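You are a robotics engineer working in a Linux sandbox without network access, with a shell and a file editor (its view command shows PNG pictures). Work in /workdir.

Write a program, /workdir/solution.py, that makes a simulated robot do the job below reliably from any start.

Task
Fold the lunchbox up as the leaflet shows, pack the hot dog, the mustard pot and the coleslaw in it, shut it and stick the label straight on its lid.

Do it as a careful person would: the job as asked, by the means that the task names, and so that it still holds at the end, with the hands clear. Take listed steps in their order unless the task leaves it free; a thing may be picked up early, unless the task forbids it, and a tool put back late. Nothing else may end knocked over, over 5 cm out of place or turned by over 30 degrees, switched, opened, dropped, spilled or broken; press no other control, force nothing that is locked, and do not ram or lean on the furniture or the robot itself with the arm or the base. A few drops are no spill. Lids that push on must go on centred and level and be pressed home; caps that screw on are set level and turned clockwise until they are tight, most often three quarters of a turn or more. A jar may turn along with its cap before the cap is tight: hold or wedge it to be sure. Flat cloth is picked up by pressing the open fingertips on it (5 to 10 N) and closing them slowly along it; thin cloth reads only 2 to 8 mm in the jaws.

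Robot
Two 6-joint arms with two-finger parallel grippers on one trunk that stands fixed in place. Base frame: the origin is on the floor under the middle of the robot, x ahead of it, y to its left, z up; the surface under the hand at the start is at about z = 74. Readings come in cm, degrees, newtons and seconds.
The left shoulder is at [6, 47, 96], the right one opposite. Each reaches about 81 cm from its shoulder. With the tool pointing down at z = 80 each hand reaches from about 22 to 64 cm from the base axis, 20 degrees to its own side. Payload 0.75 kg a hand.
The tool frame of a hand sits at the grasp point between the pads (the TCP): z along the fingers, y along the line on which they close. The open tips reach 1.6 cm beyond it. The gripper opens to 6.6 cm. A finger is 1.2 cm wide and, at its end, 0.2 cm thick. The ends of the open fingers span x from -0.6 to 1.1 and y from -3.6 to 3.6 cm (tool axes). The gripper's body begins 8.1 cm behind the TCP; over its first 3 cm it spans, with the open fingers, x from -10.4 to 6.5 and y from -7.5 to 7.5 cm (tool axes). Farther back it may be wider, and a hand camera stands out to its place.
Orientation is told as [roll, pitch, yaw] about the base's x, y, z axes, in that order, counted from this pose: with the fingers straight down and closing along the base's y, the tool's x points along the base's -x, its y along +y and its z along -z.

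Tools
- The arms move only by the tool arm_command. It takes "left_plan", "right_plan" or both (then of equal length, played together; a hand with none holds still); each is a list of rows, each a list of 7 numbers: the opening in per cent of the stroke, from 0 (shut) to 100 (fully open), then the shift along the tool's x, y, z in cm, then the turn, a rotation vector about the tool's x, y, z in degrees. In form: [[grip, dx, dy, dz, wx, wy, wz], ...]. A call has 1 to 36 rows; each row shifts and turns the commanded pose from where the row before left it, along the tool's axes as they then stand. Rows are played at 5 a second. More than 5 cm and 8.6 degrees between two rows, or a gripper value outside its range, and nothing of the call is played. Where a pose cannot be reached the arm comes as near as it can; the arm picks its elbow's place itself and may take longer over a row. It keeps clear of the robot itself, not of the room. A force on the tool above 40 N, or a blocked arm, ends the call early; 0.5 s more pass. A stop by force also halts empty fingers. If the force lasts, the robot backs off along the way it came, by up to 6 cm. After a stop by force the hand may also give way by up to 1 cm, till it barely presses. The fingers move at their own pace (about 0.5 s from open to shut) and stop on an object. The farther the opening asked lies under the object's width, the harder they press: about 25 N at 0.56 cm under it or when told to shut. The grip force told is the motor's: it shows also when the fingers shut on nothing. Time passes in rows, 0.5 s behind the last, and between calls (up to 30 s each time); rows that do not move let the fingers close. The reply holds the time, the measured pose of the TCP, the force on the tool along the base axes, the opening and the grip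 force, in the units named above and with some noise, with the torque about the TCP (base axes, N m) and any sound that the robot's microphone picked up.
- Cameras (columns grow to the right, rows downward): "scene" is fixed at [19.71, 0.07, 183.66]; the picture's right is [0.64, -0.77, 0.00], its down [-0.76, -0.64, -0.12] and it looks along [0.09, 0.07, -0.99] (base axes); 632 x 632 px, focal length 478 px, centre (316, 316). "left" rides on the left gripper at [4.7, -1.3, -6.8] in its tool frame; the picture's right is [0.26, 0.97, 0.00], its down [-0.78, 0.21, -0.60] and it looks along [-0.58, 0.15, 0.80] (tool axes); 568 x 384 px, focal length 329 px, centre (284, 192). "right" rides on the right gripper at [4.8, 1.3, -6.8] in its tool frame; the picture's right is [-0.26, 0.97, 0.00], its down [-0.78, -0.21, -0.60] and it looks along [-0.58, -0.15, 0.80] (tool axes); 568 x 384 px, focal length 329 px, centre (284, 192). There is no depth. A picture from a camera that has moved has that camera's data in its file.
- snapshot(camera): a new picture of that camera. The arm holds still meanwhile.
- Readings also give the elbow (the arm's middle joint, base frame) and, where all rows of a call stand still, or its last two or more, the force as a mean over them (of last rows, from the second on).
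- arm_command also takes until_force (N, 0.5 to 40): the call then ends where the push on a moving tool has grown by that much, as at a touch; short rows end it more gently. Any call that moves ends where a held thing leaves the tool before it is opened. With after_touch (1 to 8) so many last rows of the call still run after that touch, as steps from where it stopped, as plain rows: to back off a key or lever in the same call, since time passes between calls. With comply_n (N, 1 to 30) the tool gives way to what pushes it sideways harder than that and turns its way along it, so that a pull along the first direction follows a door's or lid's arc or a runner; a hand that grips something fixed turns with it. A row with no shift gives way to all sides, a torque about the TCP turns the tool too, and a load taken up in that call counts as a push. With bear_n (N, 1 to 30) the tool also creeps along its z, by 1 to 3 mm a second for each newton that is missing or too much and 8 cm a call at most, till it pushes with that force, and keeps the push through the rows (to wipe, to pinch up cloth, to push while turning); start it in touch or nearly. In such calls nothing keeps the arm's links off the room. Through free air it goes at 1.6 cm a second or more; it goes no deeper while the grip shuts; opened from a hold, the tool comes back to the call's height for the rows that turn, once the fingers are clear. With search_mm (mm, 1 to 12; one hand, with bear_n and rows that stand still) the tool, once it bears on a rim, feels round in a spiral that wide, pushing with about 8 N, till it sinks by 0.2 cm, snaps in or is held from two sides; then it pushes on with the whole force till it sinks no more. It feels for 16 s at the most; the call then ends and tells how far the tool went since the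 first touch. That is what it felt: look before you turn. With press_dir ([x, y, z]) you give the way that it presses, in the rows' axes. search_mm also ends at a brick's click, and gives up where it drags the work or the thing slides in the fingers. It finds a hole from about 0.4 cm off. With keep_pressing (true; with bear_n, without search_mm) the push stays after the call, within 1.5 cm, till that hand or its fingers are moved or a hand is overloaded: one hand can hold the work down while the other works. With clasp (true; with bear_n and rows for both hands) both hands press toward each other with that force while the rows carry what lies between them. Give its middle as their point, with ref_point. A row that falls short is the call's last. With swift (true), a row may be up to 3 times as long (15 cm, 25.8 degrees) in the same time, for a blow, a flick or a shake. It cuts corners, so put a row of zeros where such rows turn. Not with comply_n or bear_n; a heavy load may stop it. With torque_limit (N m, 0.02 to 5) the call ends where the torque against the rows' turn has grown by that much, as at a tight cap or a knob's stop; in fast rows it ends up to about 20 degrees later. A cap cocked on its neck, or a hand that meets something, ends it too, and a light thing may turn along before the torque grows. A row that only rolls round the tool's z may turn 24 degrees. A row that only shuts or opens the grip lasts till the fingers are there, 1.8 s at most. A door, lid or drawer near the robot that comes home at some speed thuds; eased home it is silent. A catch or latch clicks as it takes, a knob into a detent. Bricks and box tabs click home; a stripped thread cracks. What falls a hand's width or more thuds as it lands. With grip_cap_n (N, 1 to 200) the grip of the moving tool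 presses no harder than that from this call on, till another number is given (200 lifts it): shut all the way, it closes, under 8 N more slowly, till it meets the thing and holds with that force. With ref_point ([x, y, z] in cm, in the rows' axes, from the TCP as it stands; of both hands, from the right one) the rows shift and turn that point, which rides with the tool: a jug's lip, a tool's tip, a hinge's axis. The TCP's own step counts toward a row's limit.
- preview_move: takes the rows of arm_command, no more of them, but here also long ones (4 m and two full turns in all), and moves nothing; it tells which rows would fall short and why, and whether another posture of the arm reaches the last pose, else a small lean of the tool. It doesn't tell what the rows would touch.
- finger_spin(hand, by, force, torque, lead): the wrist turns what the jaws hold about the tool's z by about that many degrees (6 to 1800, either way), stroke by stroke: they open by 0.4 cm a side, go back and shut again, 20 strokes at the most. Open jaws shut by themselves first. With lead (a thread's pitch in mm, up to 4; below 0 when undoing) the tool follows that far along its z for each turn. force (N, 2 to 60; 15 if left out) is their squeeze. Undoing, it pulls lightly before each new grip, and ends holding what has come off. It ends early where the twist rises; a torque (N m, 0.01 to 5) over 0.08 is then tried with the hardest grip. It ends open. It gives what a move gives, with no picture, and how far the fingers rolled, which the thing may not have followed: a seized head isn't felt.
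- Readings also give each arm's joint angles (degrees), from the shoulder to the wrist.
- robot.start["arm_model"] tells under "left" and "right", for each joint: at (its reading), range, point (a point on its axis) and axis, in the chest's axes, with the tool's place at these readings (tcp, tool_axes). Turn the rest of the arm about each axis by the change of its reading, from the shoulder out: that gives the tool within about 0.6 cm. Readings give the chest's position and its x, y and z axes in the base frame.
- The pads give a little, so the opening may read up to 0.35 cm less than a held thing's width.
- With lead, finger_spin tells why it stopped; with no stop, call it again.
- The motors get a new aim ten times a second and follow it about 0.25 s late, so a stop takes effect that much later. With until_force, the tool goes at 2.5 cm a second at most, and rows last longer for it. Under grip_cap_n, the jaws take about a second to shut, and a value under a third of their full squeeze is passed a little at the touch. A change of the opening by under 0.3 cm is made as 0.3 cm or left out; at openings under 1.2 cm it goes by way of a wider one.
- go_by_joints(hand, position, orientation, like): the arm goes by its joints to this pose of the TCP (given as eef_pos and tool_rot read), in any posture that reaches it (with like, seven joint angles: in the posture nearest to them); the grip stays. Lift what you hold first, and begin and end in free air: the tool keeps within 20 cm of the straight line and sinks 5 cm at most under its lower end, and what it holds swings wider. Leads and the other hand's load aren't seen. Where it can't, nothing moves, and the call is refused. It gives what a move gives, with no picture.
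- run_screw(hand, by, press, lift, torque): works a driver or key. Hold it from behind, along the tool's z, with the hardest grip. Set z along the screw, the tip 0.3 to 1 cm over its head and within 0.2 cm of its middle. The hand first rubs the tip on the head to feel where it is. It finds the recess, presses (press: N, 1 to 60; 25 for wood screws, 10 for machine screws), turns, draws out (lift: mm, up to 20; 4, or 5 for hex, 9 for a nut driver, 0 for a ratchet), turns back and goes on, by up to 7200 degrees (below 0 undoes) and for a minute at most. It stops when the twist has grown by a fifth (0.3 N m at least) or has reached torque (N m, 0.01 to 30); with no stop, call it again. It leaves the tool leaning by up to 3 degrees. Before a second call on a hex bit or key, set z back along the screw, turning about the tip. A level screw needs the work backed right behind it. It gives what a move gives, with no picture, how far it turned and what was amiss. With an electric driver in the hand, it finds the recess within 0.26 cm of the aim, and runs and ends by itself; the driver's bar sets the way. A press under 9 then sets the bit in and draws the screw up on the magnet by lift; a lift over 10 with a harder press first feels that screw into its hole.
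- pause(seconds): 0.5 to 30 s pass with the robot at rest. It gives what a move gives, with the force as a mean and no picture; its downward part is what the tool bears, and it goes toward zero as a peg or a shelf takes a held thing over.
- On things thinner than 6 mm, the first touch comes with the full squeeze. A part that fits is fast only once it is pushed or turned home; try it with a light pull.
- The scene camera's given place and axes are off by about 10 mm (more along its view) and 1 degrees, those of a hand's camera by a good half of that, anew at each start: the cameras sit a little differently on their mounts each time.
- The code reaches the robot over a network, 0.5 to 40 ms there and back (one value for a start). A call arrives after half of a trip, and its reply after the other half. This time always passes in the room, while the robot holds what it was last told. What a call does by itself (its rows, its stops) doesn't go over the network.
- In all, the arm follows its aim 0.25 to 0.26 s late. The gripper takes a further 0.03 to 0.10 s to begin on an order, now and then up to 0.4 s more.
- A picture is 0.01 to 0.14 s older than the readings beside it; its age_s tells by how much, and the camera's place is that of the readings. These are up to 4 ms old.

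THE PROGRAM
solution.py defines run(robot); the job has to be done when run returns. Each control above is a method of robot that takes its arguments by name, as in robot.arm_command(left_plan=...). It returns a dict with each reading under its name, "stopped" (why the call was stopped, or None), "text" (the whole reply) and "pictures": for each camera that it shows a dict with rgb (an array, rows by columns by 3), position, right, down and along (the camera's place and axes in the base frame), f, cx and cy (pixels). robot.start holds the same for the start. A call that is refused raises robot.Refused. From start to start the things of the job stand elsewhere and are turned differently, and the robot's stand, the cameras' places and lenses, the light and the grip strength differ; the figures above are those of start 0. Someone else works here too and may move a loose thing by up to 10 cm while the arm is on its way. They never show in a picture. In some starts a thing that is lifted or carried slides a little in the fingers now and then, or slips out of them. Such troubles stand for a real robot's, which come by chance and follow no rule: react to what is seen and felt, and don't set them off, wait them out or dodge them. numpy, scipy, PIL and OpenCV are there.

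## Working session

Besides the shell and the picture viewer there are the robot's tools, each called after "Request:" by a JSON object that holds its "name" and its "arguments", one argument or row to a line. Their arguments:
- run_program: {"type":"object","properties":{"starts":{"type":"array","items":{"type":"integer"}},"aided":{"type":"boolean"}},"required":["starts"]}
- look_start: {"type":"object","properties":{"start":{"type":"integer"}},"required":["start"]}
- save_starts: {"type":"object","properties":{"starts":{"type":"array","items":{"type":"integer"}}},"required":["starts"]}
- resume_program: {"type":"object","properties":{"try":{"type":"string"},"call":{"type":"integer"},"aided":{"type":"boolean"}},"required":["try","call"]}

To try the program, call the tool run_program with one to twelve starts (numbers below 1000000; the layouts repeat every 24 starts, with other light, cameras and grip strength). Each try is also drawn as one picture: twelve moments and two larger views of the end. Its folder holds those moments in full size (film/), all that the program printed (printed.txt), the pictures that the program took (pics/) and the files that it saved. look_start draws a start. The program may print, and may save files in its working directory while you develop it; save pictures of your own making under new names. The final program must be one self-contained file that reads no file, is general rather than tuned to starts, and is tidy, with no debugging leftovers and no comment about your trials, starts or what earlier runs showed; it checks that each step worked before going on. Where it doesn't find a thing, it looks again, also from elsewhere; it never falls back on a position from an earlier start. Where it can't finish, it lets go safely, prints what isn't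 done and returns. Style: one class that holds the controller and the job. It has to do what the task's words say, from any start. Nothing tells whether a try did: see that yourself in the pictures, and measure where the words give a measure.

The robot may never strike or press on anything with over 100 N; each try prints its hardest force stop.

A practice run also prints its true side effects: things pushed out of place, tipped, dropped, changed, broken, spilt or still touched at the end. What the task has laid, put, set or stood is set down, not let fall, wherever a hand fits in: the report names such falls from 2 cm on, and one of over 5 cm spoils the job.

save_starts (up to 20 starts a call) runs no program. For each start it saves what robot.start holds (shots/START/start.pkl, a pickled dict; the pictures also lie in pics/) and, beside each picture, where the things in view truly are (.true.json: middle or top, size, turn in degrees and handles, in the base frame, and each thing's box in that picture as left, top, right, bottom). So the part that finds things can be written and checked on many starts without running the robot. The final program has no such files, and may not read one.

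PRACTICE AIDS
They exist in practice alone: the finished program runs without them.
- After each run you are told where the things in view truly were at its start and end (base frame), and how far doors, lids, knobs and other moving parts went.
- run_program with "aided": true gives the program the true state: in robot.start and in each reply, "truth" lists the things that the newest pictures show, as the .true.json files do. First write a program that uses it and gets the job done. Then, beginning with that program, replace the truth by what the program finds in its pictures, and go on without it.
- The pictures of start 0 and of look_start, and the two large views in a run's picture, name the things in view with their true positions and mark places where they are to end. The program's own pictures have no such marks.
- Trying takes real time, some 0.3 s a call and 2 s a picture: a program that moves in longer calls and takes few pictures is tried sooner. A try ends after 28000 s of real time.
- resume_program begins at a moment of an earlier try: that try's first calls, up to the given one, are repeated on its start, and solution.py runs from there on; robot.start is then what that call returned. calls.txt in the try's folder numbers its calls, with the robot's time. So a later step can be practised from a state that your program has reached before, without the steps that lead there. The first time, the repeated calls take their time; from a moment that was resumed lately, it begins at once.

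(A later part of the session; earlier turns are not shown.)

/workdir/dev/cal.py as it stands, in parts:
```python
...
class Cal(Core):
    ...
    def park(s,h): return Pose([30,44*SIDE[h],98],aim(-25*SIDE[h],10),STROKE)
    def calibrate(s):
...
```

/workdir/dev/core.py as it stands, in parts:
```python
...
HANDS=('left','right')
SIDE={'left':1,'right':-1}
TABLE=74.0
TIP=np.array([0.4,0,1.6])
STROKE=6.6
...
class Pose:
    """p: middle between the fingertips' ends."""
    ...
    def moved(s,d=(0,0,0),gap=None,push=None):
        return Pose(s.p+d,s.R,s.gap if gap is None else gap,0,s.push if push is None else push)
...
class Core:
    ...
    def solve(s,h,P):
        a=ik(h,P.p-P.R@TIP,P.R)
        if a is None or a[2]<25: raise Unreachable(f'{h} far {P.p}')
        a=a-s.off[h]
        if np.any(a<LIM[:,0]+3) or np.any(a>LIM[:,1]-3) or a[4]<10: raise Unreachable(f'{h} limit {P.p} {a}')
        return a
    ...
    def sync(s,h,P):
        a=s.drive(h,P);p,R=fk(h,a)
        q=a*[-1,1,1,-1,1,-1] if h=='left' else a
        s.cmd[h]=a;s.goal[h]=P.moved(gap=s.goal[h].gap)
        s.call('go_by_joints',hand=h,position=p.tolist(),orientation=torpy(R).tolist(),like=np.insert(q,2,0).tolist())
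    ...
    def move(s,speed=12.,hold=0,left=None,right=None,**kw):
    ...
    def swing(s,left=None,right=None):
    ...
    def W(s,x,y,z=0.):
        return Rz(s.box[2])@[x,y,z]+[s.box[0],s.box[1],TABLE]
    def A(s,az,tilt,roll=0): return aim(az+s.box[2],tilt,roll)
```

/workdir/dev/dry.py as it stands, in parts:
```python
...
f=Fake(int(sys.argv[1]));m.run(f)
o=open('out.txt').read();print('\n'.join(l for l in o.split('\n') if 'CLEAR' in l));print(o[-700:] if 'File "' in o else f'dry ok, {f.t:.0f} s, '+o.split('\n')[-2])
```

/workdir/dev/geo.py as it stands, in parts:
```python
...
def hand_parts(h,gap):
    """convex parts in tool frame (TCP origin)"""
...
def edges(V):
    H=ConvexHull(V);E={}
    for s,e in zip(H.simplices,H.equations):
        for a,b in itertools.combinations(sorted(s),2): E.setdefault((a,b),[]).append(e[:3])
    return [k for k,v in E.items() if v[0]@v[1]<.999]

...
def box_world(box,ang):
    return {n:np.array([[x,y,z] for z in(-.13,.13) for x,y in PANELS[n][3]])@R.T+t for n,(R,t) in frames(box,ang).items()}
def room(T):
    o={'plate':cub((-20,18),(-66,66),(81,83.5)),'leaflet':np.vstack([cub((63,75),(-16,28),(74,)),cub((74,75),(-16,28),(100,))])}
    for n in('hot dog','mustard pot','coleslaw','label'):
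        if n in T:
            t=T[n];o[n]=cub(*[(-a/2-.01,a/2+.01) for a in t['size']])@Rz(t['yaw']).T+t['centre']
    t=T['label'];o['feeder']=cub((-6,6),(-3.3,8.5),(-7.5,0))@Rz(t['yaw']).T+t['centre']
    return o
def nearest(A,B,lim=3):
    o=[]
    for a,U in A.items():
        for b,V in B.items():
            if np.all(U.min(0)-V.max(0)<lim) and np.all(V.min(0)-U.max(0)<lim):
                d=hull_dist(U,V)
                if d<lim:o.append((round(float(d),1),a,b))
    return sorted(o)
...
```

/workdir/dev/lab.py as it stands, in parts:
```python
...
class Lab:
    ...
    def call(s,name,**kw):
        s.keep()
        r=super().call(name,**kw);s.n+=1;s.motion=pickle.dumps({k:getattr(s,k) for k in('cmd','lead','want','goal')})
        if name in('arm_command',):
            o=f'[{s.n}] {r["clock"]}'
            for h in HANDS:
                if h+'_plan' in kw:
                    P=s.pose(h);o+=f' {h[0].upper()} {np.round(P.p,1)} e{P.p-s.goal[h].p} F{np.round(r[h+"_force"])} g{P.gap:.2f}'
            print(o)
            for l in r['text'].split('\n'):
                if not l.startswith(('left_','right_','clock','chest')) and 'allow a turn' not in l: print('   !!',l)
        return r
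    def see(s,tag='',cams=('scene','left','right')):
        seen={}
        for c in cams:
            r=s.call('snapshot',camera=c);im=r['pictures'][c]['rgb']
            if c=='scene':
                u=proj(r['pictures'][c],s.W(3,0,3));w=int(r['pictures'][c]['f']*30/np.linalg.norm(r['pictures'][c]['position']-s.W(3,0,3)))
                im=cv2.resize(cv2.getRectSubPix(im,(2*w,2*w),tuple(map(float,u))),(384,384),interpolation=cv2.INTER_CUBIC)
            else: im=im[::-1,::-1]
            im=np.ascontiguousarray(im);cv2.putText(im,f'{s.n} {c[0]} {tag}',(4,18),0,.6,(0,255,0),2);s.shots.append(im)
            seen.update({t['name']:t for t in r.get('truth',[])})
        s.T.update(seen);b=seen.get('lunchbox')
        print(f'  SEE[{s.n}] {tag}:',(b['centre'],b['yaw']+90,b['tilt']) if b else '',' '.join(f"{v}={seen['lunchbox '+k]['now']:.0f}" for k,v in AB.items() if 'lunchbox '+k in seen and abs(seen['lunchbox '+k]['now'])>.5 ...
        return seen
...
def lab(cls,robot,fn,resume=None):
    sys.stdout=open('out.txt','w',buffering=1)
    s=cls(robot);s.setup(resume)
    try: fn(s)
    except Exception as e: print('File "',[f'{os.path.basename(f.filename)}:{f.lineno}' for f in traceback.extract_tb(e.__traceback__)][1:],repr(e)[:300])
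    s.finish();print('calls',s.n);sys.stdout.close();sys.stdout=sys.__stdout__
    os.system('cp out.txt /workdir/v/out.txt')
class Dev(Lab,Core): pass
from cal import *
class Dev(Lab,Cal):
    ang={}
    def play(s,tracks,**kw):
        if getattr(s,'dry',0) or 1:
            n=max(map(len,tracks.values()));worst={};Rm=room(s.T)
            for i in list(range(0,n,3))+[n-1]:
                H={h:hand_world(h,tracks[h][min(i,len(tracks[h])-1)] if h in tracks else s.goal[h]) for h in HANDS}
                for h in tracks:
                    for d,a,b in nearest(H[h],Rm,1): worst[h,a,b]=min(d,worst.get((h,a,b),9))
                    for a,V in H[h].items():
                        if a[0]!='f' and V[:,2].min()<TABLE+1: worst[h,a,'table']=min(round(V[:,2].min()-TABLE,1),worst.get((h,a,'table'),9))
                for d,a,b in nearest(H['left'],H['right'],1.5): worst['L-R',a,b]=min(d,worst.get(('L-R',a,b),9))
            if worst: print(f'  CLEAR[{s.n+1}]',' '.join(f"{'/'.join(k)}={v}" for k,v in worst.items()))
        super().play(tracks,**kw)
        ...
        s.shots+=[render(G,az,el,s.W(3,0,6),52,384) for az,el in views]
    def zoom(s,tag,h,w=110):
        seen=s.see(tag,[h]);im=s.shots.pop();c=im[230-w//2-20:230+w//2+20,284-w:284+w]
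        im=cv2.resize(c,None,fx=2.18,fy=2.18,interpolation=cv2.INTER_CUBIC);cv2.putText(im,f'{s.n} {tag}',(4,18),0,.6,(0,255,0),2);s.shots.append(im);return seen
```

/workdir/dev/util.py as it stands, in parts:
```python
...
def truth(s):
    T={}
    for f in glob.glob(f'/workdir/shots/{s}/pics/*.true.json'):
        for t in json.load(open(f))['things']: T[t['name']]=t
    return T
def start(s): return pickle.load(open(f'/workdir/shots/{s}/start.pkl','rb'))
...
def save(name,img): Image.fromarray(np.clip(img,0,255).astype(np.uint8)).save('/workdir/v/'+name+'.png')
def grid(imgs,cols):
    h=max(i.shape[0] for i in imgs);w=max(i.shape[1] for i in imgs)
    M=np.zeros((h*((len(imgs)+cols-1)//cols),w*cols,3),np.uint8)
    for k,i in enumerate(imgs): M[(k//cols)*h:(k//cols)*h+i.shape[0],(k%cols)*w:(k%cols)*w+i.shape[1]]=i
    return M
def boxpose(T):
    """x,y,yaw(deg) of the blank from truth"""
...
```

Request:
{"name": "resume_program", "arguments": {
  "try": "017_start6",
  "call": 70,
  "aided": true
}}

```text
start 6: the program ran to its end; ended at 173 s after 12 calls; force stops 1, the hardest at 40 N; side effects: lunch box is still touched; picture: runs/018_start6/film.png
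truly, at the start (base frame, cm): lunchbox middle [30.9, 14.9, 74.2], turned -94.0 degrees; hot dog middle [38.7, 40.9, 76.0], turned -126.0 degrees; lunchbox inside top [31.3, 14.9, 74.3], turned -94.0 degrees; mustard pot middle [52.1, 29.2, 75.5], turned 105.0 degrees; coleslaw middle [53.6, 40.9, 75.7], turned 58.0 degrees; label middle [33.7, -33.0, 81.5], turned -98.0 degrees; lunchbox right outer wall middle [30.1, 1.4, 74.2], turned to 0.0 degrees (shut 90.0, open 0.0); lunchbox right wall top middle [29.9, -2.0, 74.2], turned to -0.0 degrees (shut 90.0, open 0.0); lunchbox right front ear middle [20.7, 2.7, 74.2], turned to -0.0 degrees (shut 90.0, open 0.0); lunchbox right inner wall middle [29.7, -5.5, 74.2], turned to -0.0 degrees (shut 90.0, open 0.0); lunchbox right back ear middle [39.5, 1.5, 74.1], turned to 0.0 degrees (shut 90.0, open 0.0); lunchbox front wall middle [21.4, 15.5, 74.2], turned to -0.0 degrees (shut 90.0, open 0.0); lunchbox back wall middle [40.4, 14.3, 74.2], turned to 0.0 degrees (shut 90.0, open 0.0); lunchbox right lid wing middle [49.2, 2.2, 74.2], turned to 0.0 degrees (shut 90.0, open 0.0); lunchbox lid middle [49.8, 13.8, 74.2], turned to -0.0 degrees (shut 90.0, open 0.0); lunchbox left inner wall middle [32.1, 35.3, 74.2], turned to -0.0 degrees (shut 90.0, open 0.0)
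truly, at the end (base frame, cm): lunchbox middle [31.7, 15.5, 74.1], turned -93.0 degrees; hot dog middle [39.1, 41.7, 76.0], turned -125.0 degrees; lunchbox inside top [32.1, 15.4, 74.3], turned -93.0 degrees; mustard pot middle [52.5, 30.2, 75.5], turned 109.0 degrees; coleslaw middle [53.6, 40.9, 75.7], turned 58.0 degrees; label middle [33.7, -33.0, 81.5], turned -98.0 degrees; lunchbox left outer wall middle [32.3, 28.9, 74.2], turned to 0.0 degrees (shut 90.0, open 0.0); lunchbox right inner wall middle [31.2, 2.9, 84.0], turned to 1.0 degrees (shut 90.0, open 0.0); lunchbox right wall top middle [31.2, 3.5, 80.6], turned to 4.3 degrees (shut 90.0, open 0.0); lunchbox left front ear middle [22.9, 28.7, 74.2], turned to 0.1 degrees (shut 90.0, open 0.0); lunchbox front wall middle [22.2, 15.9, 74.2], turned to 0.0 degrees (shut 90.0, open 0.0); lunchbox left back ear middle [41.7, 27.9, 74.2], turned to 0.3 degrees (shut 90.0, open 0.0); lunchbox back wall middle [41.3, 15.0, 74.1], turned to 0.0 degrees (shut 90.0, open 0.0); lunchbox right outer wall middle [31.2, 4.3, 77.2], turned to 75.4 degrees (shut 90.0, open 0.0); lunchbox left inner wall middle [32.6, 35.9, 74.2], turned to -0.0 degrees (shut 90.0, open 0.0); lunchbox right front ear middle [21.7, 3.0, 74.2], turned to 0.2 degrees (shut 90.0, open 0.0)
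truly, parts that move: lunchbox right outer wall turns from 90 (shut) to 0 (open) degrees: 0 at the start, 0 to 140.5 on the way, 75.4 at the end; lunchbox right wall top turns from 90 (shut) to 0 (open) degrees: -0 at the start, -0 to 4.6 on the way, 4.3 at the end; lunchbox right front ear turns from 90 (shut) to 0 (open) degrees: -0 at the start, -0 to 0.2 on the way, 0.2 at the end; lunchbox right inner wall turns from 90 (shut) to 0 (open) degrees: -0 at the start, -0 to 1.2 on the way, 1 at the end; lunchbox right back ear turns from 90 (shut) to 0 (open) degrees: 0 at the start, 0 to 0.3 on the way, 0.3 at the end; lunchbox front wall turns from 90 (shut) to 0 (open) degrees: -0 at the start, -0 to -0 on the way, 0 at the end; lunchbox back wall turns from 90 (shut) to 0 (open) degrees: 0 at the start, 0 to 0 on the way, 0 at the end; lunchbox right lid wing turns from 90 (shut) to 0 (open) degrees: 0 at the start, 0 to 0 on the way, 0 at the end
```

```bash
cd /workdir; cat v/out.txt
```

```text
[71] 129.9 R [29.9 -6.2 80. ] e[0.15 0.21 0.91] F[ 6.  8. -7.] g0.00
   !! stops so far: 1, the hardest at 40 N
  SEE[72] free: ([31.7, 15.4, 74.1], -2.0, 0) rO=73 rT=4 rI=1
[73] 132.7 R [30.9  9.5 78.8] e[0.15 0.29 0.97] F[ -7. -12.   3.] g0.00
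   !! stops so far: 1, the hardest at 40 N
  SEE[74] a: ([31.7, 15.4, 74.1], -2.0, 0) rO=133 rT=4 rI=1
[76] 161.1 R [29.8 -6.1 79.9] e[0.09 0.29 0.84] F[ 6.  8. -7.] g0.00
   !! stops so far: 1, the hardest at 40 N
  SEE[77] free: ([31.7, 15.4, 74.1], -2.0, 0) rO=75 rT=4 rI=1
[78] 169.1 R [30.4  1.9 80.1] e[0.19 0.32 1.02] F[-3. -6.  4.] g0.00
   !! stops so far: 1, the hardest at 40 N
[79] 170.5 R [30.8  9.4 78.8] e[0.08 0.21 0.95] F[ -7. -12.   4.] g0.00
   !! stops so far: 1, the hardest at 40 N
  SEE[80] a: ([31.7, 15.5, 74.1], -3.0, 0) rO=132 rT=4 rI=1
[81] 173.4 R [29.8 -6.1 80. ] e[0.07 0.28 0.9 ] F[ 6.  7. -6.] g0.00
   !! stops so far: 1, the hardest at 40 N
  SEE[82] free: ([31.7, 15.5, 74.1], -3.0, 0) rO=75 rT=4 rI=1
calls 82
```

```bash
cd /workdir; sed -i "s/and 'allow a turn' not in l:/and 'allow a turn' not in l and 'stops so far' not in l:/" dev/lab.py
cat > solution.py <<'E'
import sys; sys.path.insert(0,'/workdir/dev')
from lab import *
def exp(s):
    def P(y,z,t=40,g=0): return Pose(s.W(.5,-y+.7,z),s.A(90,t,90),g,-1)
    s.sync('right',P(22,6))
    out=[P(10,5),P(15,6.5),P(18,5)]
    inn=[P(16,5),P(10,5),P(6.4,3.8),P(6.2,3.8)]
    for k in(1,3):
        s.move(right=inn,speed=8);s.see('a',['right'])
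        for i in range(k): s.call('pause',seconds=30)
        s.move(right=out,speed=8);s.see('free',['right'])
    s.call('pause',seconds=20);s.see('20',['right'])
def run(robot): lab(Dev,robot,exp,('018_start6',82))
E
python3 dev/dry.py 6
```

```text
dry ok, 10 s, calls 97
```

Request:
{"name": "resume_program", "arguments": {
  "try": "018_start6",
  "call": 82,
  "aided": true
}}

```text
start 6: the program ran to its end; ended at 327 s after 15 calls; force stops 1, the hardest at 40 N; side effects: lunch box is still touched; picture: runs/019_start6/film.png
truly, at the start (base frame, cm): lunchbox middle [30.9, 14.9, 74.2], turned -94.0 degrees; hot dog middle [38.7, 40.9, 76.0], turned -126.0 degrees; lunchbox inside top [31.3, 14.9, 74.3], turned -94.0 degrees; mustard pot middle [52.1, 29.2, 75.5], turned 105.0 degrees; coleslaw middle [53.6, 40.9, 75.7], turned 58.0 degrees; label middle [33.7, -33.0, 81.5], turned -98.0 degrees; lunchbox right outer wall middle [30.1, 1.4, 74.2], turned to 0.0 degrees (shut 90.0, open 0.0); lunchbox right wall top middle [29.9, -2.0, 74.2], turned to -0.0 degrees (shut 90.0, open 0.0); lunchbox right front ear middle [20.7, 2.7, 74.2], turned to -0.0 degrees (shut 90.0, open 0.0); lunchbox right inner wall middle [29.7, -5.5, 74.2], turned to -0.0 degrees (shut 90.0, open 0.0); lunchbox right back ear middle [39.5, 1.5, 74.1], turned to 0.0 degrees (shut 90.0, open 0.0); lunchbox front wall middle [21.4, 15.5, 74.2], turned to -0.0 degrees (shut 90.0, open 0.0); lunchbox back wall middle [40.4, 14.3, 74.2], turned to 0.0 degrees (shut 90.0, open 0.0); lunchbox right lid wing middle [49.2, 2.2, 74.2], turned to 0.0 degrees (shut 90.0, open 0.0); lunchbox lid middle [49.8, 13.8, 74.2], turned to -0.0 degrees (shut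 90.0, open 0.0); lunchbox left inner wall middle [32.1, 35.3, 74.2], turned to -0.0 degrees (shut 90.0, open 0.0)
truly, at the end (base frame, cm): lunchbox middle [31.7, 15.9, 74.1], turned -93.0 degrees; hot dog middle [39.2, 42.0, 76.0], turned -125.0 degrees; lunchbox inside top [32.1, 15.8, 74.3], turned -93.0 degrees; mustard pot middle [52.6, 30.4, 75.5], turned 109.0 degrees; coleslaw middle [53.6, 40.9, 75.7], turned 58.0 degrees; label middle [33.7, -33.0, 81.5], turned -98.0 degrees; lunchbox left outer wall middle [32.4, 29.4, 74.2], turned to 0.0 degrees (shut 90.0, open 0.0); lunchbox right wall top middle [31.1, 4.6, 80.7], turned to 4.2 degrees (shut 90.0, open 0.0); lunchbox right inner wall middle [31.1, 4.4, 84.2], turned to 0.9 degrees (shut 90.0, open 0.0); lunchbox right outer wall middle [31.1, 5.1, 77.3], turned to 81.3 degrees (shut 90.0, open 0.0); lunchbox front wall middle [22.2, 16.4, 74.1], turned to 0.0 degrees (shut 90.0, open 0.0); lunchbox left front ear middle [23.0, 29.2, 74.2], turned to 0.1 degrees (shut 90.0, open 0.0); lunchbox left back ear middle [41.8, 28.2, 74.2], turned to 0.2 degrees (shut 90.0, open 0.0); lunchbox back wall middle [41.2, 15.4, 74.2], turned to 0.0 degrees (shut 90.0, open 0.0); lunchbox right front ear middle [21.6, 3.5, 74.2], turned to 0.2 degrees (shut 90.0, open 0.0); lunchbox right back ear middle [40.4, 2.5, 74.2], turned to 0.2 degrees (shut 90.0, open 0.0)
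truly, parts that move: lunchbox right outer wall turns from 90 (shut) to 0 (open) degrees: 0 at the start, 0 to 140.5 on the way, 81.3 at the end; lunchbox right wall top turns from 90 (shut) to 0 (open) degrees: -0 at the start, -0 to 4.5 on the way, 4.2 at the end; lunchbox right front ear turns from 90 (shut) to 0 (open) degrees: -0 at the start, -0 to 0.2 on the way, 0.2 at the end; lunchbox right inner wall turns from 90 (shut) to 0 (open) degrees: -0 at the start, -0 to 1.1 on the way, 0.9 at the end; lunchbox right back ear turns from 90 (shut) to 0 (open) degrees: 0 at the start, 0 to 0.3 on the way, 0.2 at the end; lunchbox front wall turns from 90 (shut) to 0 (open) degrees: -0 at the start, -0 to -0 on the way, 0 at the end; lunchbox back wall turns from 90 (shut) to 0 (open) degrees: 0 at the start, 0 to 0 on the way, 0 at the end; lunchbox right lid wing turns from 90 (shut) to 0 (open) degrees: 0 at the start, 0 to 0 on the way, 0 at the end
```

```bash
cd /workdir; cat v/out.txt
```

```text
[84] 177.1 R [30.8  9.2 77.7] e[ 0.04 -0.13 -0.12] F[ -7. -13.   5.] g0.00
  SEE[85] a: ([31.7, 15.5, 74.1], -3.0, 0) rO=138 rT=4 rI=1
[87] 210.2 R [30.  -2.4 79. ] e[ 0.02  0.03 -0.05] F[ 6.  9. -7.] g0.00
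  SEE[88] free: ([31.7, 15.6, 74.1], -3.0, 0) rO=81 rT=4 rI=1
[89] 212.7 R [30.7  9.3 77.6] e[-0.05 -0.04 -0.27] F[ -7. -14.   4.] g0.00
  SEE[90] a: ([31.7, 15.6, 74.1], -3.0, 0) rO=139 rT=4 rI=1
[94] 306.7 R [29.8 -2.3 79.1] e[-0.15  0.1   0.02] F[ 6.  8. -6.] g0.00
  SEE[95] free: ([31.7, 15.9, 74.1], -3.0, 0) rO=81 rT=4 rI=1
  SEE[97] 20: ([31.7, 15.9, 74.1], -3.0, 0) rO=81 rT=4 rI=1
calls 97
```

```bash
cd /workdir; cat > dev/t8.py <<'E'
from util import *
from geo import *
def px(P): P=np.asarray(P)[...,:2];return np.round(np.stack([(65-P[...,1])*2.8,(76-P[...,0])*2.8],-1)).astype(np.int32)
ims=[]
for s in range(24):
    T=truth(s);b=boxpose(T);im=np.full((205,320,3),240,np.uint8)
    for n,V in box_world(b,{}).items(): cv2.fillConvexPoly(im,cv2.convexHull(px(V)),(215,170,110) if n!='base' else (190,140,80))
    R=room(T) if 'label' in T else {}
    for n,V in R.items():
        if n!='leaflet': cv2.polylines(im,[cv2.convexHull(px(V))],True,{'hot dog':(200,0,0),'mustard pot':(150,150,0),'coleslaw':(150,0,150)}.get(n,(0,0,0)),1)
    for y in range(-40,61,10):
        for x in range(20,71,10): cv2.circle(im,tuple(map(int,px([x,y]))),2 if y==0 else 0,(0,0,255),-1)
    cv2.putText(im,f'{s}: {b[0]:.0f} {b[1]:.0f} {b[2]:.0f}',(3,14),0,.5,(0,0,0),1);im[-1]=0;im[:,-1]=0;ims.append(im)
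save('a',grid(ims,5))
E
cd dev; python3 t8.py
```

```text
(no output)
```

View /workdir/v/a.png

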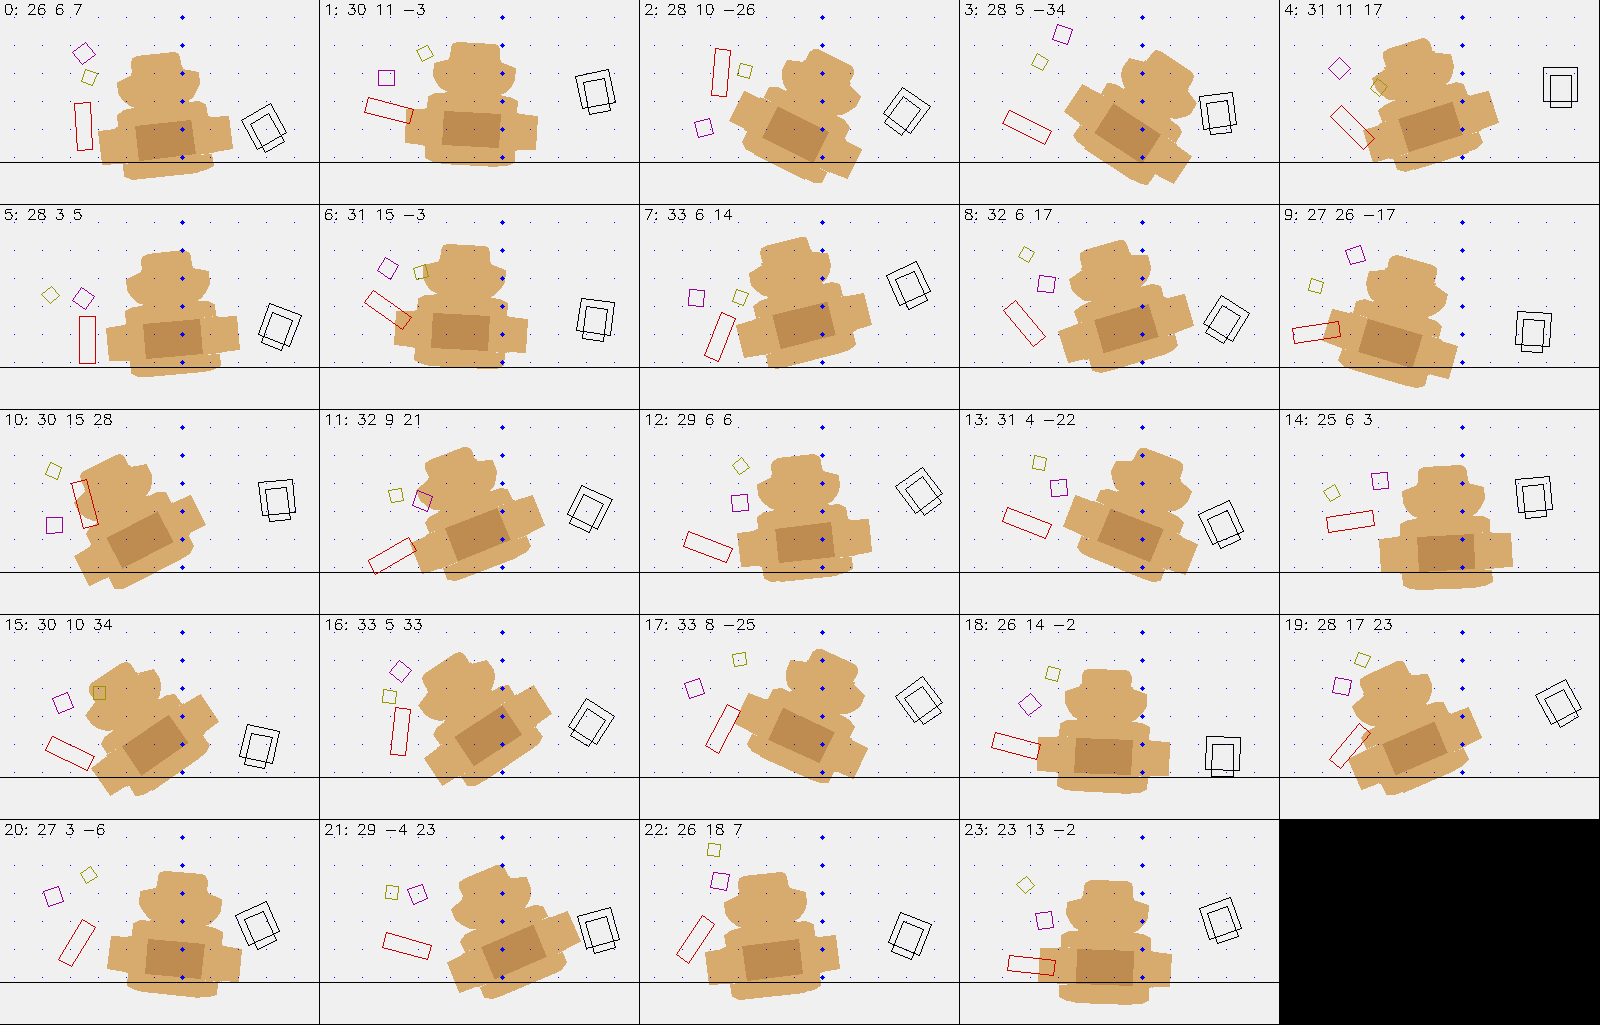

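```bash
cd /workdir; cat > dev/job.py <<'E'
from cal import *
FOOD={'hot dog':(16.6,5.4,3.6),'mustard pot':(4.4,4.4,2.7),'coleslaw':(5.6,5.6,3.4)}
OTHER={'left':'right','right':'left'}
def _skin(h):
    pts=[];side=[]
    for k,V in hand_parts(h,0).items():
        Q=[V[a]+(V[b]-V[a])*t for a,b in edges(V) for t in np.linspace(0,1,2+int(np.linalg.norm(V[b]-V[a])/1.3))]
        Q=np.unique(np.round(Q,2),axis=0);pts.append(Q-TIP);side+=[int(k[1:]) if k[0]=='f' else 0]*len(Q)
    return np.vstack(pts),np.array(side)
SKIN={h:_skin(h) for h in HANDS}
def skin(h,P):
    Q,k=SKIN[h];return (Q+np.outer(k,[0,P.gap/2,0]))@P.R.T+P.p
class Block:
    def __init__(s,c,yaw,size,round_=0.): s.c=np.asarray(c,float);s.yaw=yaw;s.size=np.asarray(size,float);s.round=round_
    def distance(s,Q):
        d=abs((Q-s.c)@Rz(s.yaw))-s.size/2;e=d[:,:2]+s.round
        d=np.c_[np.linalg.norm(np.maximum(e,0),axis=1)+np.minimum(e.max(1),0)-s.round,d[:,2]]
        return (np.linalg.norm(np.maximum(d,0),axis=1)+np.minimum(d.max(1),0)).min()
    def rim(s):
        t=np.linspace(-1,1,9);o=np.ones(9);Q=np.r_[np.c_[t,o],np.c_[t,-o],np.c_[o,t],np.c_[-o,t]]
        if s.round: Q/=np.linalg.norm(Q,axis=1)[:,None]
        return np.c_[Q*s.size[:2]/2,np.zeros(36)]@Rz(s.yaw).T+s.c
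PLATE=Block([-1,0,82.3],0,[39,132,2.4])
def food_block(n,x,y,yaw,foot=0.): return Block([x,y,TABLE+foot+FOOD[n][2]/2],yaw,FOOD[n],0 if n=='hot dog' else FOOD[n][0]/2)
def sind(a): return np.sin(np.radians(a))
def cosd(a): return np.cos(np.radians(a))
class Job(Cal):
    def room(s,h,P,blocks):
        try: s.solve(h,P)
        except Unreachable: return -9
        Q=skin(h,P);return min(b.distance(Q) for b in blocks)
    def S(s,h,x,y,z,tilt=0,gap=0,turn=0,roll=90,low=False,lean=0):
        """pose in the box frame mirrored to the hand's side: y counts outward; the tool points inward"""
        k=SIDE[h];R=Rz(s.box[2])@Ry(lean)@aim(-k*(90+turn),tilt,-k*roll)
        return Pose(s.W(x,k*y,z),R,gap,k if low else 0)
    def grips(s,n,b):
        for yaw in (b.yaw+np.array([0,180]) if n=='hot dog' else np.arange(0,360,15)):
            for tilt in (0,12,24):
                az=np.degrees(np.arctan2(b.c[1]-47,b.c[0]-6));R=aim(yaw,tilt*np.sign(cosd(yaw-az)))
                P=Pose(b.c+[0,0,1.0-b.size[2]/2],R,STROKE)
                yield Pose(P.p+R[:,2]*[1,1,0],R,STROKE),tilt
    def carry_plan(s,n,spots):
        b=s.food[n];others=[PLATE]+[o for m,o in s.food.items() if m!=n];best=(-9,None)
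        grips=[(P,t,min(s.room('left',P,others),s.room('left',P.moved([0,0,6]),others))) for P,t in s.grips(n,b)]
        for to in spots:
            A=Rz(to.yaw-b.yaw)
            for P,tilt,r in grips:
                if r<.3: continue
                Q=Pose(to.c+A@(P.p-b.c),A@P.R,STROKE);r=min(r,1.5,s.room('left',Q,others),s.room('left',Q.moved([0,0,6]),others))
                if r>.3:
                    sc=r-.02*tilt-.003*max(abs(s.solve('left',P)[5]),abs(s.solve('left',Q)[5]))-.02*np.linalg.norm(to.c-b.c)
                    if sc>best[0]: best=(sc,(P,Q,to))
        return best[1]
    def spots(s,n,ymin):
        b=s.food[n];o=[]
        for x in range(24,62,2):
            for y in np.arange(ymin+4,50,2.):
                to=food_block(n,x,y,180*round(b.yaw/180) if n=='hot dog' else b.yaw);Q=to.rim()
                if Q[:,0].min()>21 and all(f.distance(Q)>3 for m,f in s.food.items() if m!=n): o.append(to)
        return sorted(o,key=lambda t:np.linalg.norm(t.c-b.c))[:8]
    def clear_food(s,ymin=41):
        for n in sorted(FOOD,key=lambda n:(n!='hot dog',-s.food[n].c[1])):
            if s.food[n].rim()[:,1].min()>ymin: continue
            P,Q,to=s.carry_plan(n,s.spots(n,ymin));up=[0,0,5]
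            s.swing(left=P.moved([0,0,8]));s.move(left=P,speed=6)
            s.move(left=P.moved(gap=0),hold=6,grip_cap_n=5)
            s.move(left=[P.moved(up,0),Q.moved(up,0),Q.moved([0,0,1],0),Q.moved([0,0,-.1],0)],speed=8)
            s.move(left=Q,hold=2);s.move(left=Q.moved([0,0,8]),grip_cap_n=200);s.food[n]=to
    def drag(s,to,y=12,x=0,tilt=10):
        b0=s.box.copy();to=np.array(to,float);at=lambda z:{h:s.S(h,x,y,z,tilt,turn=-25+SIDE[h]*s.box[2],roll=60) for h in HANDS}
        s.swing(**at(10));s.move(**at(1.5));s.move(**at(0),speed=4)
        n=int(max(np.linalg.norm((to-b0)[:2]),abs(to-b0)[2]/5))+1;ways={h:[] for h in HANDS}
        for t in np.linspace(0,1,n+1)[1:]:
            s.box=b0+(to-b0)*t
            for h,P in at(0).items(): ways[h].append(P)
        s.move(**ways,speed=5,hold=1);s.move(**at(4))
E
python3 - <<'E'
p='/workdir/dev/lab.py';t=open(p).read()
t=t.replace("from cal import *\nclass Dev(Lab,Cal):","from job import *\nclass Dev(Lab,Job):")
t=t.replace("Rm=room(s.T)","Rm=room(s.T);Rm.update({n:cub(*[(-a/2,a/2) for a in b.size])@Rz(b.yaw).T+b.c for n,b in getattr(s,'food',{}).items()})")
t+='''    def begin(s):
        """calibration (cached per start) and true places"""
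        key=str(np.round(s.robot.start['pictures']['scene']['position'],1));f='/workdir/dev/calcache.pkl';C=pickle.load(open(f,'rb')) if os.path.exists(f) else {}
        tb=boxpose(s.T)
        if key in C or getattr(s,'dry',0):
            s.box=tb.copy();s.__dict__.update(C.get(key,{}));s.sync('left',s.park('left'));s.sync('right',s.park('right'))
        else:
            s.calibrate();C[key]={k:getattr(s,k) for k in('off','mount','box','scene')};pickle.dump(C,open(f,'wb'))
        s.see('start',['scene']);s.shots.pop();s.shift=s.box-boxpose(s.T);s.truefood()
    def truefood(s):
        s.food={n:food_block(n,*(s.T[n]['centre'][:2]+s.shift[:2]),s.T[n]['yaw'],s.T[n]['centre'][2]-TABLE-FOOD[n][2]/2) for n in FOOD}
    def truebox(s,tag='',cams=['scene']):
        T=s.see(tag,cams)
        if getattr(s,'dry',0): return
        M={'lunchbox':0,'lunchbox back wall':6.4,'lunchbox front wall':-6.4,'lunchbox left outer wall':10.32j,'lunchbox right outer wall':-10.32j}
        a=np.array([M[n] for n in M if n in T]);b=np.array([complex(*T[n].get('pivot',T[n]['centre'])[:2]) for n in M if n in T])
        r=np.sum((b-b.mean())*np.conj(a-a.mean()));r/=abs(r);c=b.mean()-r*a.mean();new=np.array([c.real,c.imag,np.degrees(np.angle(r))])+s.shift
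        print('  box',new,'moved',new-s.box);s.box=new
'''
open(p,'w').write(t)
E
cat > solution.py <<'E'
import sys; sys.path.insert(0,'/workdir/dev')
from lab import *
def exp(s):
    s.begin();s.clear_food();s.see('food',['scene'])
    print({n:(s.T[n]['centre'],s.T[n]['yaw'],s.food[n].c-[*s.shift[:2],0]) for n in FOOD})
    s.drag([30,7,0]);s.truebox('drag')
def run(robot): lab(Dev,robot,exp)
E
python3 dev/dry.py 5
```

```text
  CLEAR[5] left/f+1/hot dog=0.6 left/f-1/hot dog=0.6
  CLEAR[6] left/f+1/hot dog=0.0 left/f-1/hot dog=0.0
  CLEAR[7] left/f+1/hot dog=0.0 left/f-1/hot dog=0.0
  CLEAR[11] left/f+1/coleslaw=0.0 left/f-1/coleslaw=0.0
  CLEAR[12] left/f+1/coleslaw=0.0 left/f-1/coleslaw=0.0
  CLEAR[13] left/f+1/coleslaw=0.0 left/f-1/coleslaw=0.0
dry ok, 34 s, calls 22
```

Request:
{"name": "run_program", "arguments": {
  "starts": [5],
  "aided": true
}}

```text
start 5: the program ran to its end; ended at 87 s after 48 calls; force stops 0; side effects: none; picture: runs/020_start5/film.png
truly, at the start (base frame, cm): lunchbox middle [28.4, 3.4, 74.1], turned -85.0 degrees; hot dog middle [28.0, 33.9, 75.8], turned -180.0 degrees; lunchbox inside top [28.8, 3.4, 74.3], turned -85.0 degrees; mustard pot middle [44.0, 47.1, 75.3], turned 131.0 degrees; coleslaw middle [42.8, 35.3, 75.7], turned 57.0 degrees; label middle [31.0, -33.8, 81.5], turned -111.0 degrees; lunchbox right outer wall middle [29.6, -10.1, 74.1], turned to 0.0 degrees (shut 90.0, open 0.0); lunchbox front wall middle [18.9, 2.6, 74.1], turned to 0.0 degrees (shut 90.0, open 0.0); lunchbox back wall middle [37.9, 4.2, 74.1], turned to -0.0 degrees (shut 90.0, open 0.0); lunchbox right wall top middle [29.9, -13.5, 74.1], turned to 0.0 degrees (shut 90.0, open 0.0); lunchbox right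 front ear middle [20.1, -10.2, 74.1], turned to -0.0 degrees (shut 90.0, open 0.0); lunchbox right back ear middle [38.9, -8.6, 74.1], turned to 0.0 degrees (shut 90.0, open 0.0); lunchbox left inner wall middle [26.6, 23.7, 74.1], turned to 0.0 degrees (shut 90.0, open 0.0); lunchbox right inner wall middle [30.2, -16.9, 74.1], turned to 0.0 degrees (shut 90.0, open 0.0); lunchbox left back ear middle [36.7, 17.0, 74.1], turned to 0.0 degrees (shut 90.0, open 0.0); lunchbox left wall top middle [26.9, 20.3, 74.1], turned to 0.0 degrees (shut 90.0, open 0.0)
truly, at the end (base frame, cm): lunchbox middle [30.2, 6.3, 74.2], turned -90.0 degrees; hot dog middle [30.2, 44.8, 75.8], turned -180.0 degrees; lunchbox inside top [30.6, 6.3, 74.3], turned -90.0 degrees; mustard pot middle [44.0, 47.1, 75.3], turned 131.0 degrees; coleslaw middle [52.2, 44.5, 75.7], turned 58.0 degrees; label middle [31.0, -33.8, 81.5], turned -111.0 degrees; lunchbox left outer wall middle [30.3, 19.8, 74.2], turned to -0.0 degrees (shut 90.0, open 0.0); lunchbox right outer wall middle [30.2, -7.2, 74.2], turned to 0.0 degrees (shut 90.0, open 0.0); lunchbox left wall top middle [30.3, 23.3, 74.2], turned to 0.1 degrees (shut 90.0, open 0.0); lunchbox right wall top middle [30.2, -10.7, 74.2], turned to 0.1 degrees (shut 90.0, open 0.0); lunchbox left inner wall middle [30.3, 26.7, 74.2], turned to -0.0 degrees (shut 90.0, open 0.0); lunchbox right inner wall middle [30.2, -14.1, 74.2], turned to 0.0 degrees (shut 90.0, open 0.0); lunchbox left back ear middle [39.7, 19.2, 74.2], turned to 0.0 degrees (shut 90.0, open 0.0); lunchbox right front ear middle [20.8, -6.6, 74.2], turned to 0.0 degrees (shut 90.0, open 0.0); lunchbox right back ear middle [39.7, -6.6, 74.2], turned to 0.0 degrees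 (shut 90.0, open 0.0); lunchbox left front ear middle [20.8, 19.2, 74.2], turned to 0.0 degrees (shut 90.0, open 0.0)
truly, parts that move: lunchbox right outer wall turns from 90 (shut) to 0 (open) degrees: 0 at the start, 0 to 0 on the way, 0 at the end; lunchbox front wall turns from 90 (shut) to 0 (open) degrees: 0 at the start, 0 to 0 on the way, 0 at the end; lunchbox back wall turns from 90 (shut) to 0 (open) degrees: -0 at the start, -0 to -0 on the way, -0 at the end; lunchbox right wall top turns from 90 (shut) to 0 (open) degrees: 0 at the start, 0 to 0.1 on the way, 0.1 at the end; lunchbox right front ear turns from 90 (shut) to 0 (open) degrees: -0 at the start, -0 to -0 on the way, 0 at the end; lunchbox right back ear turns from 90 (shut) to 0 (open) degrees: 0 at the start, 0 to 0 on the way, 0 at the end; lunchbox left inner wall turns from 90 (shut) to 0 (open) degrees: 0 at the start, 0 to 0 on the way, -0 at the end; lunchbox right inner wall turns from 90 (shut) to 0 (open) degrees: 0 at the start, 0 to 0 on the way, 0 at the end
```

```bash
cd /workdir; grep -v CLEAR v/out.txt | sed -n '/^CAL/,$p'
```

```text
CAL rms 0.40866834871081903 [28.36  3.66  5.14] [ 0.34  0.29 -0.01  1.24  1.21  0.52 -0.27 -0.54 -0.05  0.09 -0.15  0.02 -0.31] [-0.31  0.27 -0.52  1.87 -0.18  1.83  0.2   0.08 -0.5   0.07 -0.08  0.03 -0.28]
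  SEE[29] start: ([28.4, 3.4, 74.1], 5.0, 0) 
[30] 52.6 L [28.  34.3 83. ] e[ 0.05  0.11 -0.03] F[ 3. -0.  5.] g6.60
[31] 54.5 L [27.8 34.1 75. ] e[-0.11 -0.03  0.02] F[ 2. -2.  6.] g6.60
[32] 57.3 L [27.8 34.2 74.9] e[-0.14  0.04 -0.11] F[1. 0. 7.] g5.26
[33] 60.8 L [29.9 45.1 74.9] e[-0.09  0.1  -0.03] F[ 4. -0.  4.] g5.26
[34] 62.0 L [29.8 45.2 75.1] e[-0.2   0.18  0.06] F[ 5.  1. -8.] g6.55
[35] 63.3 L [30.1 45.1 83. ] e[ 0.14  0.12 -0.  ] F[-2.  2. -8.] g6.55
[36] 65.7 L [42.7 35.7 83.1] e[-0.07  0.08  0.07] F[-11.   5.  -0.] g6.55
[37] 67.7 L [42.7 35.6 74.9] e[-0.1   0.   -0.05] F[ 4. -1.  4.] g6.55
[38] 70.8 L [42.6 35.6 74.7] e[-0.16  0.02 -0.3 ] F[ 4. -2.  5.] g5.14
[39] 74.8 L [51.9 45.1 74.8] e[-0.11  0.07 -0.11] F[ 3. -1.  4.] g5.14
[40] 75.9 L [51.7 45.1 74.8] e[-0.29  0.13 -0.22] F[ 4. -1. -5.] g6.60
[41] 77.2 L [52.1 45.2 83.2] e[0.1  0.21 0.18] F[-3.  0. -7.] g6.60
  SEE[42] food: ([28.4, 3.4, 74.1], 5.0, 0) 
{'hot dog': ([30.2, 44.8, 75.8], -180.0, array([30.05, 44.73, 75.8 ])), 'mustard pot': ([44.0, 47.1, 75.3], 131.0, array([44. , 47.1, 75.3])), 'coleslaw': ([52.2, 44.5, 75.7], 58.0, array([52.05, 44.73, 75.7 ]))}
[43] 81.5 L [27.2 15.7 84.1] e[-0.06  0.05  0.1 ] F[ 8. -9. -1.] g0.00 R [29.4 -8.2 84.1] e[-0.03  0.08  0.08] F[ -6. -10.   1.] g0.00
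[44] 82.8 L [27.1 15.6 75.5] e[-0.2  -0.01  0.03] F[ 1. -4.  3.] g0.00 R [29.3 -8.2 75.6] e[-0.12  0.08  0.08] F[2. 3. 3.] g0.00
[45] 83.8 L [27.1 15.6 74.4] e[-0.22 -0.02  0.41] F[-3.  4. 20.] g0.00 R [29.3 -8.2 74.3] e[-0.11  0.08  0.28] F[ 0. -2. 15.] g0.00
[46] 86.1 L [30.1 18.8 74.4] e[ 0.14 -0.24  0.42] F[ 5. -7. -4.] g0.00 R [30.1 -4.9 74.3] e[0.13 0.09 0.27] F[ -6. -14.   8.] g0.00
[47] 87.1 L [30.1 19.  78. ] e[ 0.09 -0.01  0.05] F[-1.  1. -6.] g0.00 R [30.  -4.9 78. ] e[-0.02  0.12  0.04] F[-1. -2. -7.] g0.00
  SEE[48] drag: ([30.2, 6.3, 74.2], 0.0, 0) 
  box [30.19  6.57 -0.13] moved [ 0.19 -0.43 -0.13]
calls 48
```

View /workdir/v/see.png

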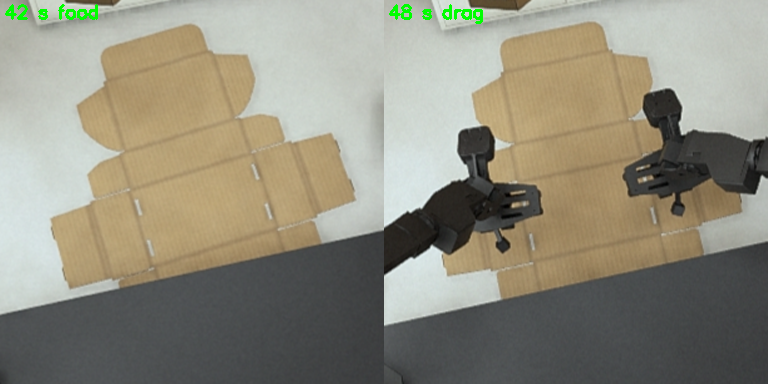

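```bash
cd /workdir; cat > solution.py <<'E'
import sys; sys.path.insert(0,'/workdir/dev')
from lab import *
def exp(s):
    h,o='left','right'
    pin=lambda x,y,z,t=20:s.S(o,x,y,z,t,turn=5)
    s.swing(left=s.S(h,20.6,15.6,5,40,6.6,low=True),right=pin(0,8,4))
    s.move(left=s.S(h,20.6,15.6,1,40,6.6,low=True),right=pin(0,8,0),speed=6)
    s.move(left=[s.S(h,20.6,y,-.15,40,6.6,low=True) for y in(15.4,14)],speed=2);s.zoom('w',h)
    s.move(left=s.S(h,20.6,12,.3,40,6.6,low=True),speed=2);s.zoom('w',h)
    def arc(t,y=12): return s.S(h,6.4+14.2*cosd(t),y,14.2*sind(t),np.interp(t,[0,30],[40,55]),6.6,roll=np.interp(t,[10,70],[90,0]),low=True)
    s.move(left=[arc(t) for t in range(10,41,10)],speed=6);s.see('40',['scene',h])
    s.move(left=[arc(t) for t in range(50,91,10)],speed=8);s.see('90',['scene',h])
    s.move(right=[pin(0,8,2),pin(-2,20,2,20),pin(-2,20,0,20)],speed=8);s.see('repin',['scene'])
    s.move(left=[arc(t) for t in range(100,141,10)],speed=8);s.see('140',['scene',h])
    s.call('pause',seconds=10)
    s.move(left=[arc(t) for t in range(130,49,-10)],speed=10);s.see('50',['scene',h])
    s.move(left=arc(50,19),speed=8);s.see('free',['scene'])
def run(robot): lab(Dev,robot,exp,('020_start5',48))
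E
python3 dev/dry.py 5
```

```text
Traceback (most recent call last):
  File "/workdir/dev/dry.py", line 30, in <module>
    f=Fake(int(sys.argv[1]));m.run(f)
                             ~~~~~^^^
  File "/workdir/solution.py", line 18, in run
    def run(robot): lab(Dev,robot,exp,('020_start5',48))
                    ~~~^^^^^^^^^^^^^^^^^^^^^^^^^^^^^^^^^
  File "/workdir/dev/lab.py", line 57, in lab
    s.finish();print('calls',s.n);sys.stdout.close();sys.stdout=sys.__stdout__
    ~~~~~~~~^^
  File "/workdir/dev/lab.py", line 50, in finish
    M=grid([np.hstack(r) for r in rows],1);Image.fromarray(M).save('see.png')
            ~~~~~~~~~^^^
ValueError: all the input array dimensions except for the concatenation axis must match exactly, but along dimension 0, the array at index 0 has size 327 and the array at index 2 has size 384
```

```bash
cd /workdir; python3 - <<'E'
p='/workdir/dev/lab.py';t=open(p).read()
a=t.index("    def zoom(");b=t.index("    def begin(")
t=t[:a]+'''    def zoom(s,tag,h):
        seen=s.see(tag,[h]);im=s.shots.pop();u=int(284-SIDE[h]*(12+s.goal[h].gap*16.5))
        im=cv2.resize(im[150:310,u-80:u+80],(384,384),interpolation=cv2.INTER_CUBIC);cv2.putText(im,f'{s.n} {tag}',(4,18),0,.6,(0,255,0),2);s.shots.append(im);return seen
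'''+t[b:]
t=t.replace("for d,a,b in nearest(H[h],Rm,1): worst[h,a,b]=min(d,worst.get((h,a,b),9))","for d,a,b in nearest(H[h],Rm,1):\n                        if not(a[0]=='f' and b in FOOD and np.linalg.norm(Rm[b].mean(0)[:2]-s.goal[h].p[:2])<1.5): worst[h,a,b]=min(d,worst.get((h,a,b),9))")
t=t.replace("""o+=f' {h[0].upper()} {np.round(P.p,1)} e{P.p-s.goal[h].p} F{np.round(r[h+"_force"])} g{P.gap:.2f}'""","""A=Rz(getattr(s,'box',[0,0,0])[2]);fm=lambda v,k:' '.join(f'{x:.{k}f}' for x in v);o+=f' {h[0].upper()}({fm((P.p-s.W(0,0))@A,1)}) e({fm((P.p-s.goal[h].p)@A*10,0)}) F({fm(r[h+"_force"],0)}) g{P.gap:.1f}'""")
t=t.replace("""(b['centre'],b['yaw']+90,b['tilt']) if b else ''""","""'%.1f %.1f %.1f y%d t%d'%(*b['centre'],b['yaw']+90,b['tilt']) if b else ''""")
open(p,'w').write(t)
E
python3 dev/dry.py 5
```

```text
  CLEAR[63] left/f-1/plate=0.0
dry ok, 27 s, calls 71
```

```bash
cd /workdir; sed -i "s/def arc(t,y=12): return s.S(h,6.4+14.2\*cosd(t),y,14.2\*sind(t),np.interp(t,\[0,30\],\[40,55\]),6.6,/def arc(t,y=12.3): return s.S(h,6.4+14.2*cosd(t),y,14.2*sind(t),np.interp(t,[0,30,120],[40,55,65]),np.interp(t,[70,110],[6.6,4]),/; s/range(100,141,10)/(100,110,120,130,138)/" solution.py; python3 dev/dry.py 5
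```

```text
dry ok, 26 s, calls 71
```

Request:
{"name": "resume_program", "arguments": {
  "try": "020_start5",
  "call": 48,
  "aided": true
}}

```text
start 5: the program ran to its end; ended at 125 s after 23 calls; force stops 0; side effects: lunch box right inner is still touched; picture: runs/021_start5/film.png
truly, at the start (base frame, cm): lunchbox middle [28.4, 3.4, 74.1], turned -85.0 degrees; hot dog middle [28.0, 33.9, 75.8], turned -180.0 degrees; lunchbox inside top [28.8, 3.4, 74.3], turned -85.0 degrees; mustard pot middle [44.0, 47.1, 75.3], turned 131.0 degrees; coleslaw middle [42.8, 35.3, 75.7], turned 57.0 degrees; label middle [31.0, -33.8, 81.5], turned -111.0 degrees; lunchbox right outer wall middle [29.6, -10.1, 74.1], turned to 0.0 degrees (shut 90.0, open 0.0); lunchbox front wall middle [18.9, 2.6, 74.1], turned to 0.0 degrees (shut 90.0, open 0.0); lunchbox back wall middle [37.9, 4.2, 74.1], turned to -0.0 degrees (shut 90.0, open 0.0); lunchbox right wall top middle [29.9, -13.5, 74.1], turned to 0.0 degrees (shut 90.0, open 0.0); lunchbox right front ear middle [20.1, -10.2, 74.1], turned to -0.0 degrees (shut 90.0, open 0.0); lunchbox right back ear middle [38.9, -8.6, 74.1], turned to 0.0 degrees (shut 90.0, open 0.0); lunchbox left inner wall middle [26.6, 23.7, 74.1], turned to 0.0 degrees (shut 90.0, open 0.0); lunchbox right inner wall middle [30.2, -16.9, 74.1], turned to 0.0 degrees (shut 90.0, open 0.0); lunchbox left back ear middle [36.7, 17.0, 74.1], turned to 0.0 degrees (shut 90.0, open 0.0); lunchbox left wall top middle [26.9, 20.3, 74.1], turned to 0.0 degrees (shut 90.0, open 0.0)
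truly, at the end (base frame, cm): lunchbox middle [31.7, 6.5, 74.2], turned -98.0 degrees; hot dog middle [30.2, 44.8, 75.8], turned -180.0 degrees; lunchbox inside top [32.1, 6.5, 74.3], turned -98.0 degrees; mustard pot middle [44.0, 47.1, 75.3], turned 131.0 degrees; coleslaw middle [52.2, 44.5, 75.7], turned 58.0 degrees; label middle [31.0, -33.8, 81.5], turned -111.0 degrees; lunchbox right inner wall middle [28.9, -13.7, 74.1], turned to 0.1 degrees (shut 90.0, open 0.0); lunchbox right wall top middle [29.4, -10.3, 74.1], turned to -0.1 degrees (shut 90.0, open 0.0); lunchbox right outer wall middle [29.8, -6.8, 74.1], turned to -0.0 degrees (shut 90.0, open 0.0); lunchbox right front ear middle [20.6, -4.9, 74.2], turned to 0.0 degrees (shut 90.0, open 0.0); lunchbox right back ear middle [39.3, -7.5, 74.2], turned to 0.0 degrees (shut 90.0, open 0.0); lunchbox left back ear middle [42.8, 18.0, 74.2], turned to 0.0 degrees (shut 90.0, open 0.0); lunchbox left inner wall middle [34.6, 26.7, 74.2], turned to -0.0 degrees (shut 90.0, open 0.0); lunchbox left wall top middle [34.1, 23.3, 74.2], turned to 0.1 degrees (shut 90.0, open 0.0); lunchbox left outer wall middle [33.6, 19.9, 74.2], turned to -0.0 degrees (shut 90.0, open 0.0); lunchbox left lid wing middle [52.2, 15.3, 74.1], turned to 0.0 degrees (shut 90.0, open 0.0)
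truly, parts that move: lunchbox right outer wall turns from 90 (shut) to 0 (open) degrees: 0 at the start, 0 to 0 on the way, -0 at the end; lunchbox front wall turns from 90 (shut) to 0 (open) degrees: 0 at the start, 0 to 0.1 on the way, 0 at the end; lunchbox back wall turns from 90 (shut) to 0 (open) degrees: -0 at the start, -0 to -0 on the way, -0 at the end; lunchbox right wall top turns from 90 (shut) to 0 (open) degrees: 0 at the start, -0.1 to 0.1 on the way, -0.1 at the end; lunchbox right front ear turns from 90 (shut) to 0 (open) degrees: -0 at the start, -0 to -0 on the way, 0 at the end; lunchbox right back ear turns from 90 (shut) to 0 (open) degrees: 0 at the start, 0 to 0 on the way, 0 at the end; lunchbox left inner wall turns from 90 (shut) to 0 (open) degrees: 0 at the start, 0 to 0 on the way, -0 at the end; lunchbox right inner wall turns from 90 (shut) to 0 (open) degrees: 0 at the start, 0 to 0.1 on the way, 0.1 at the end
```

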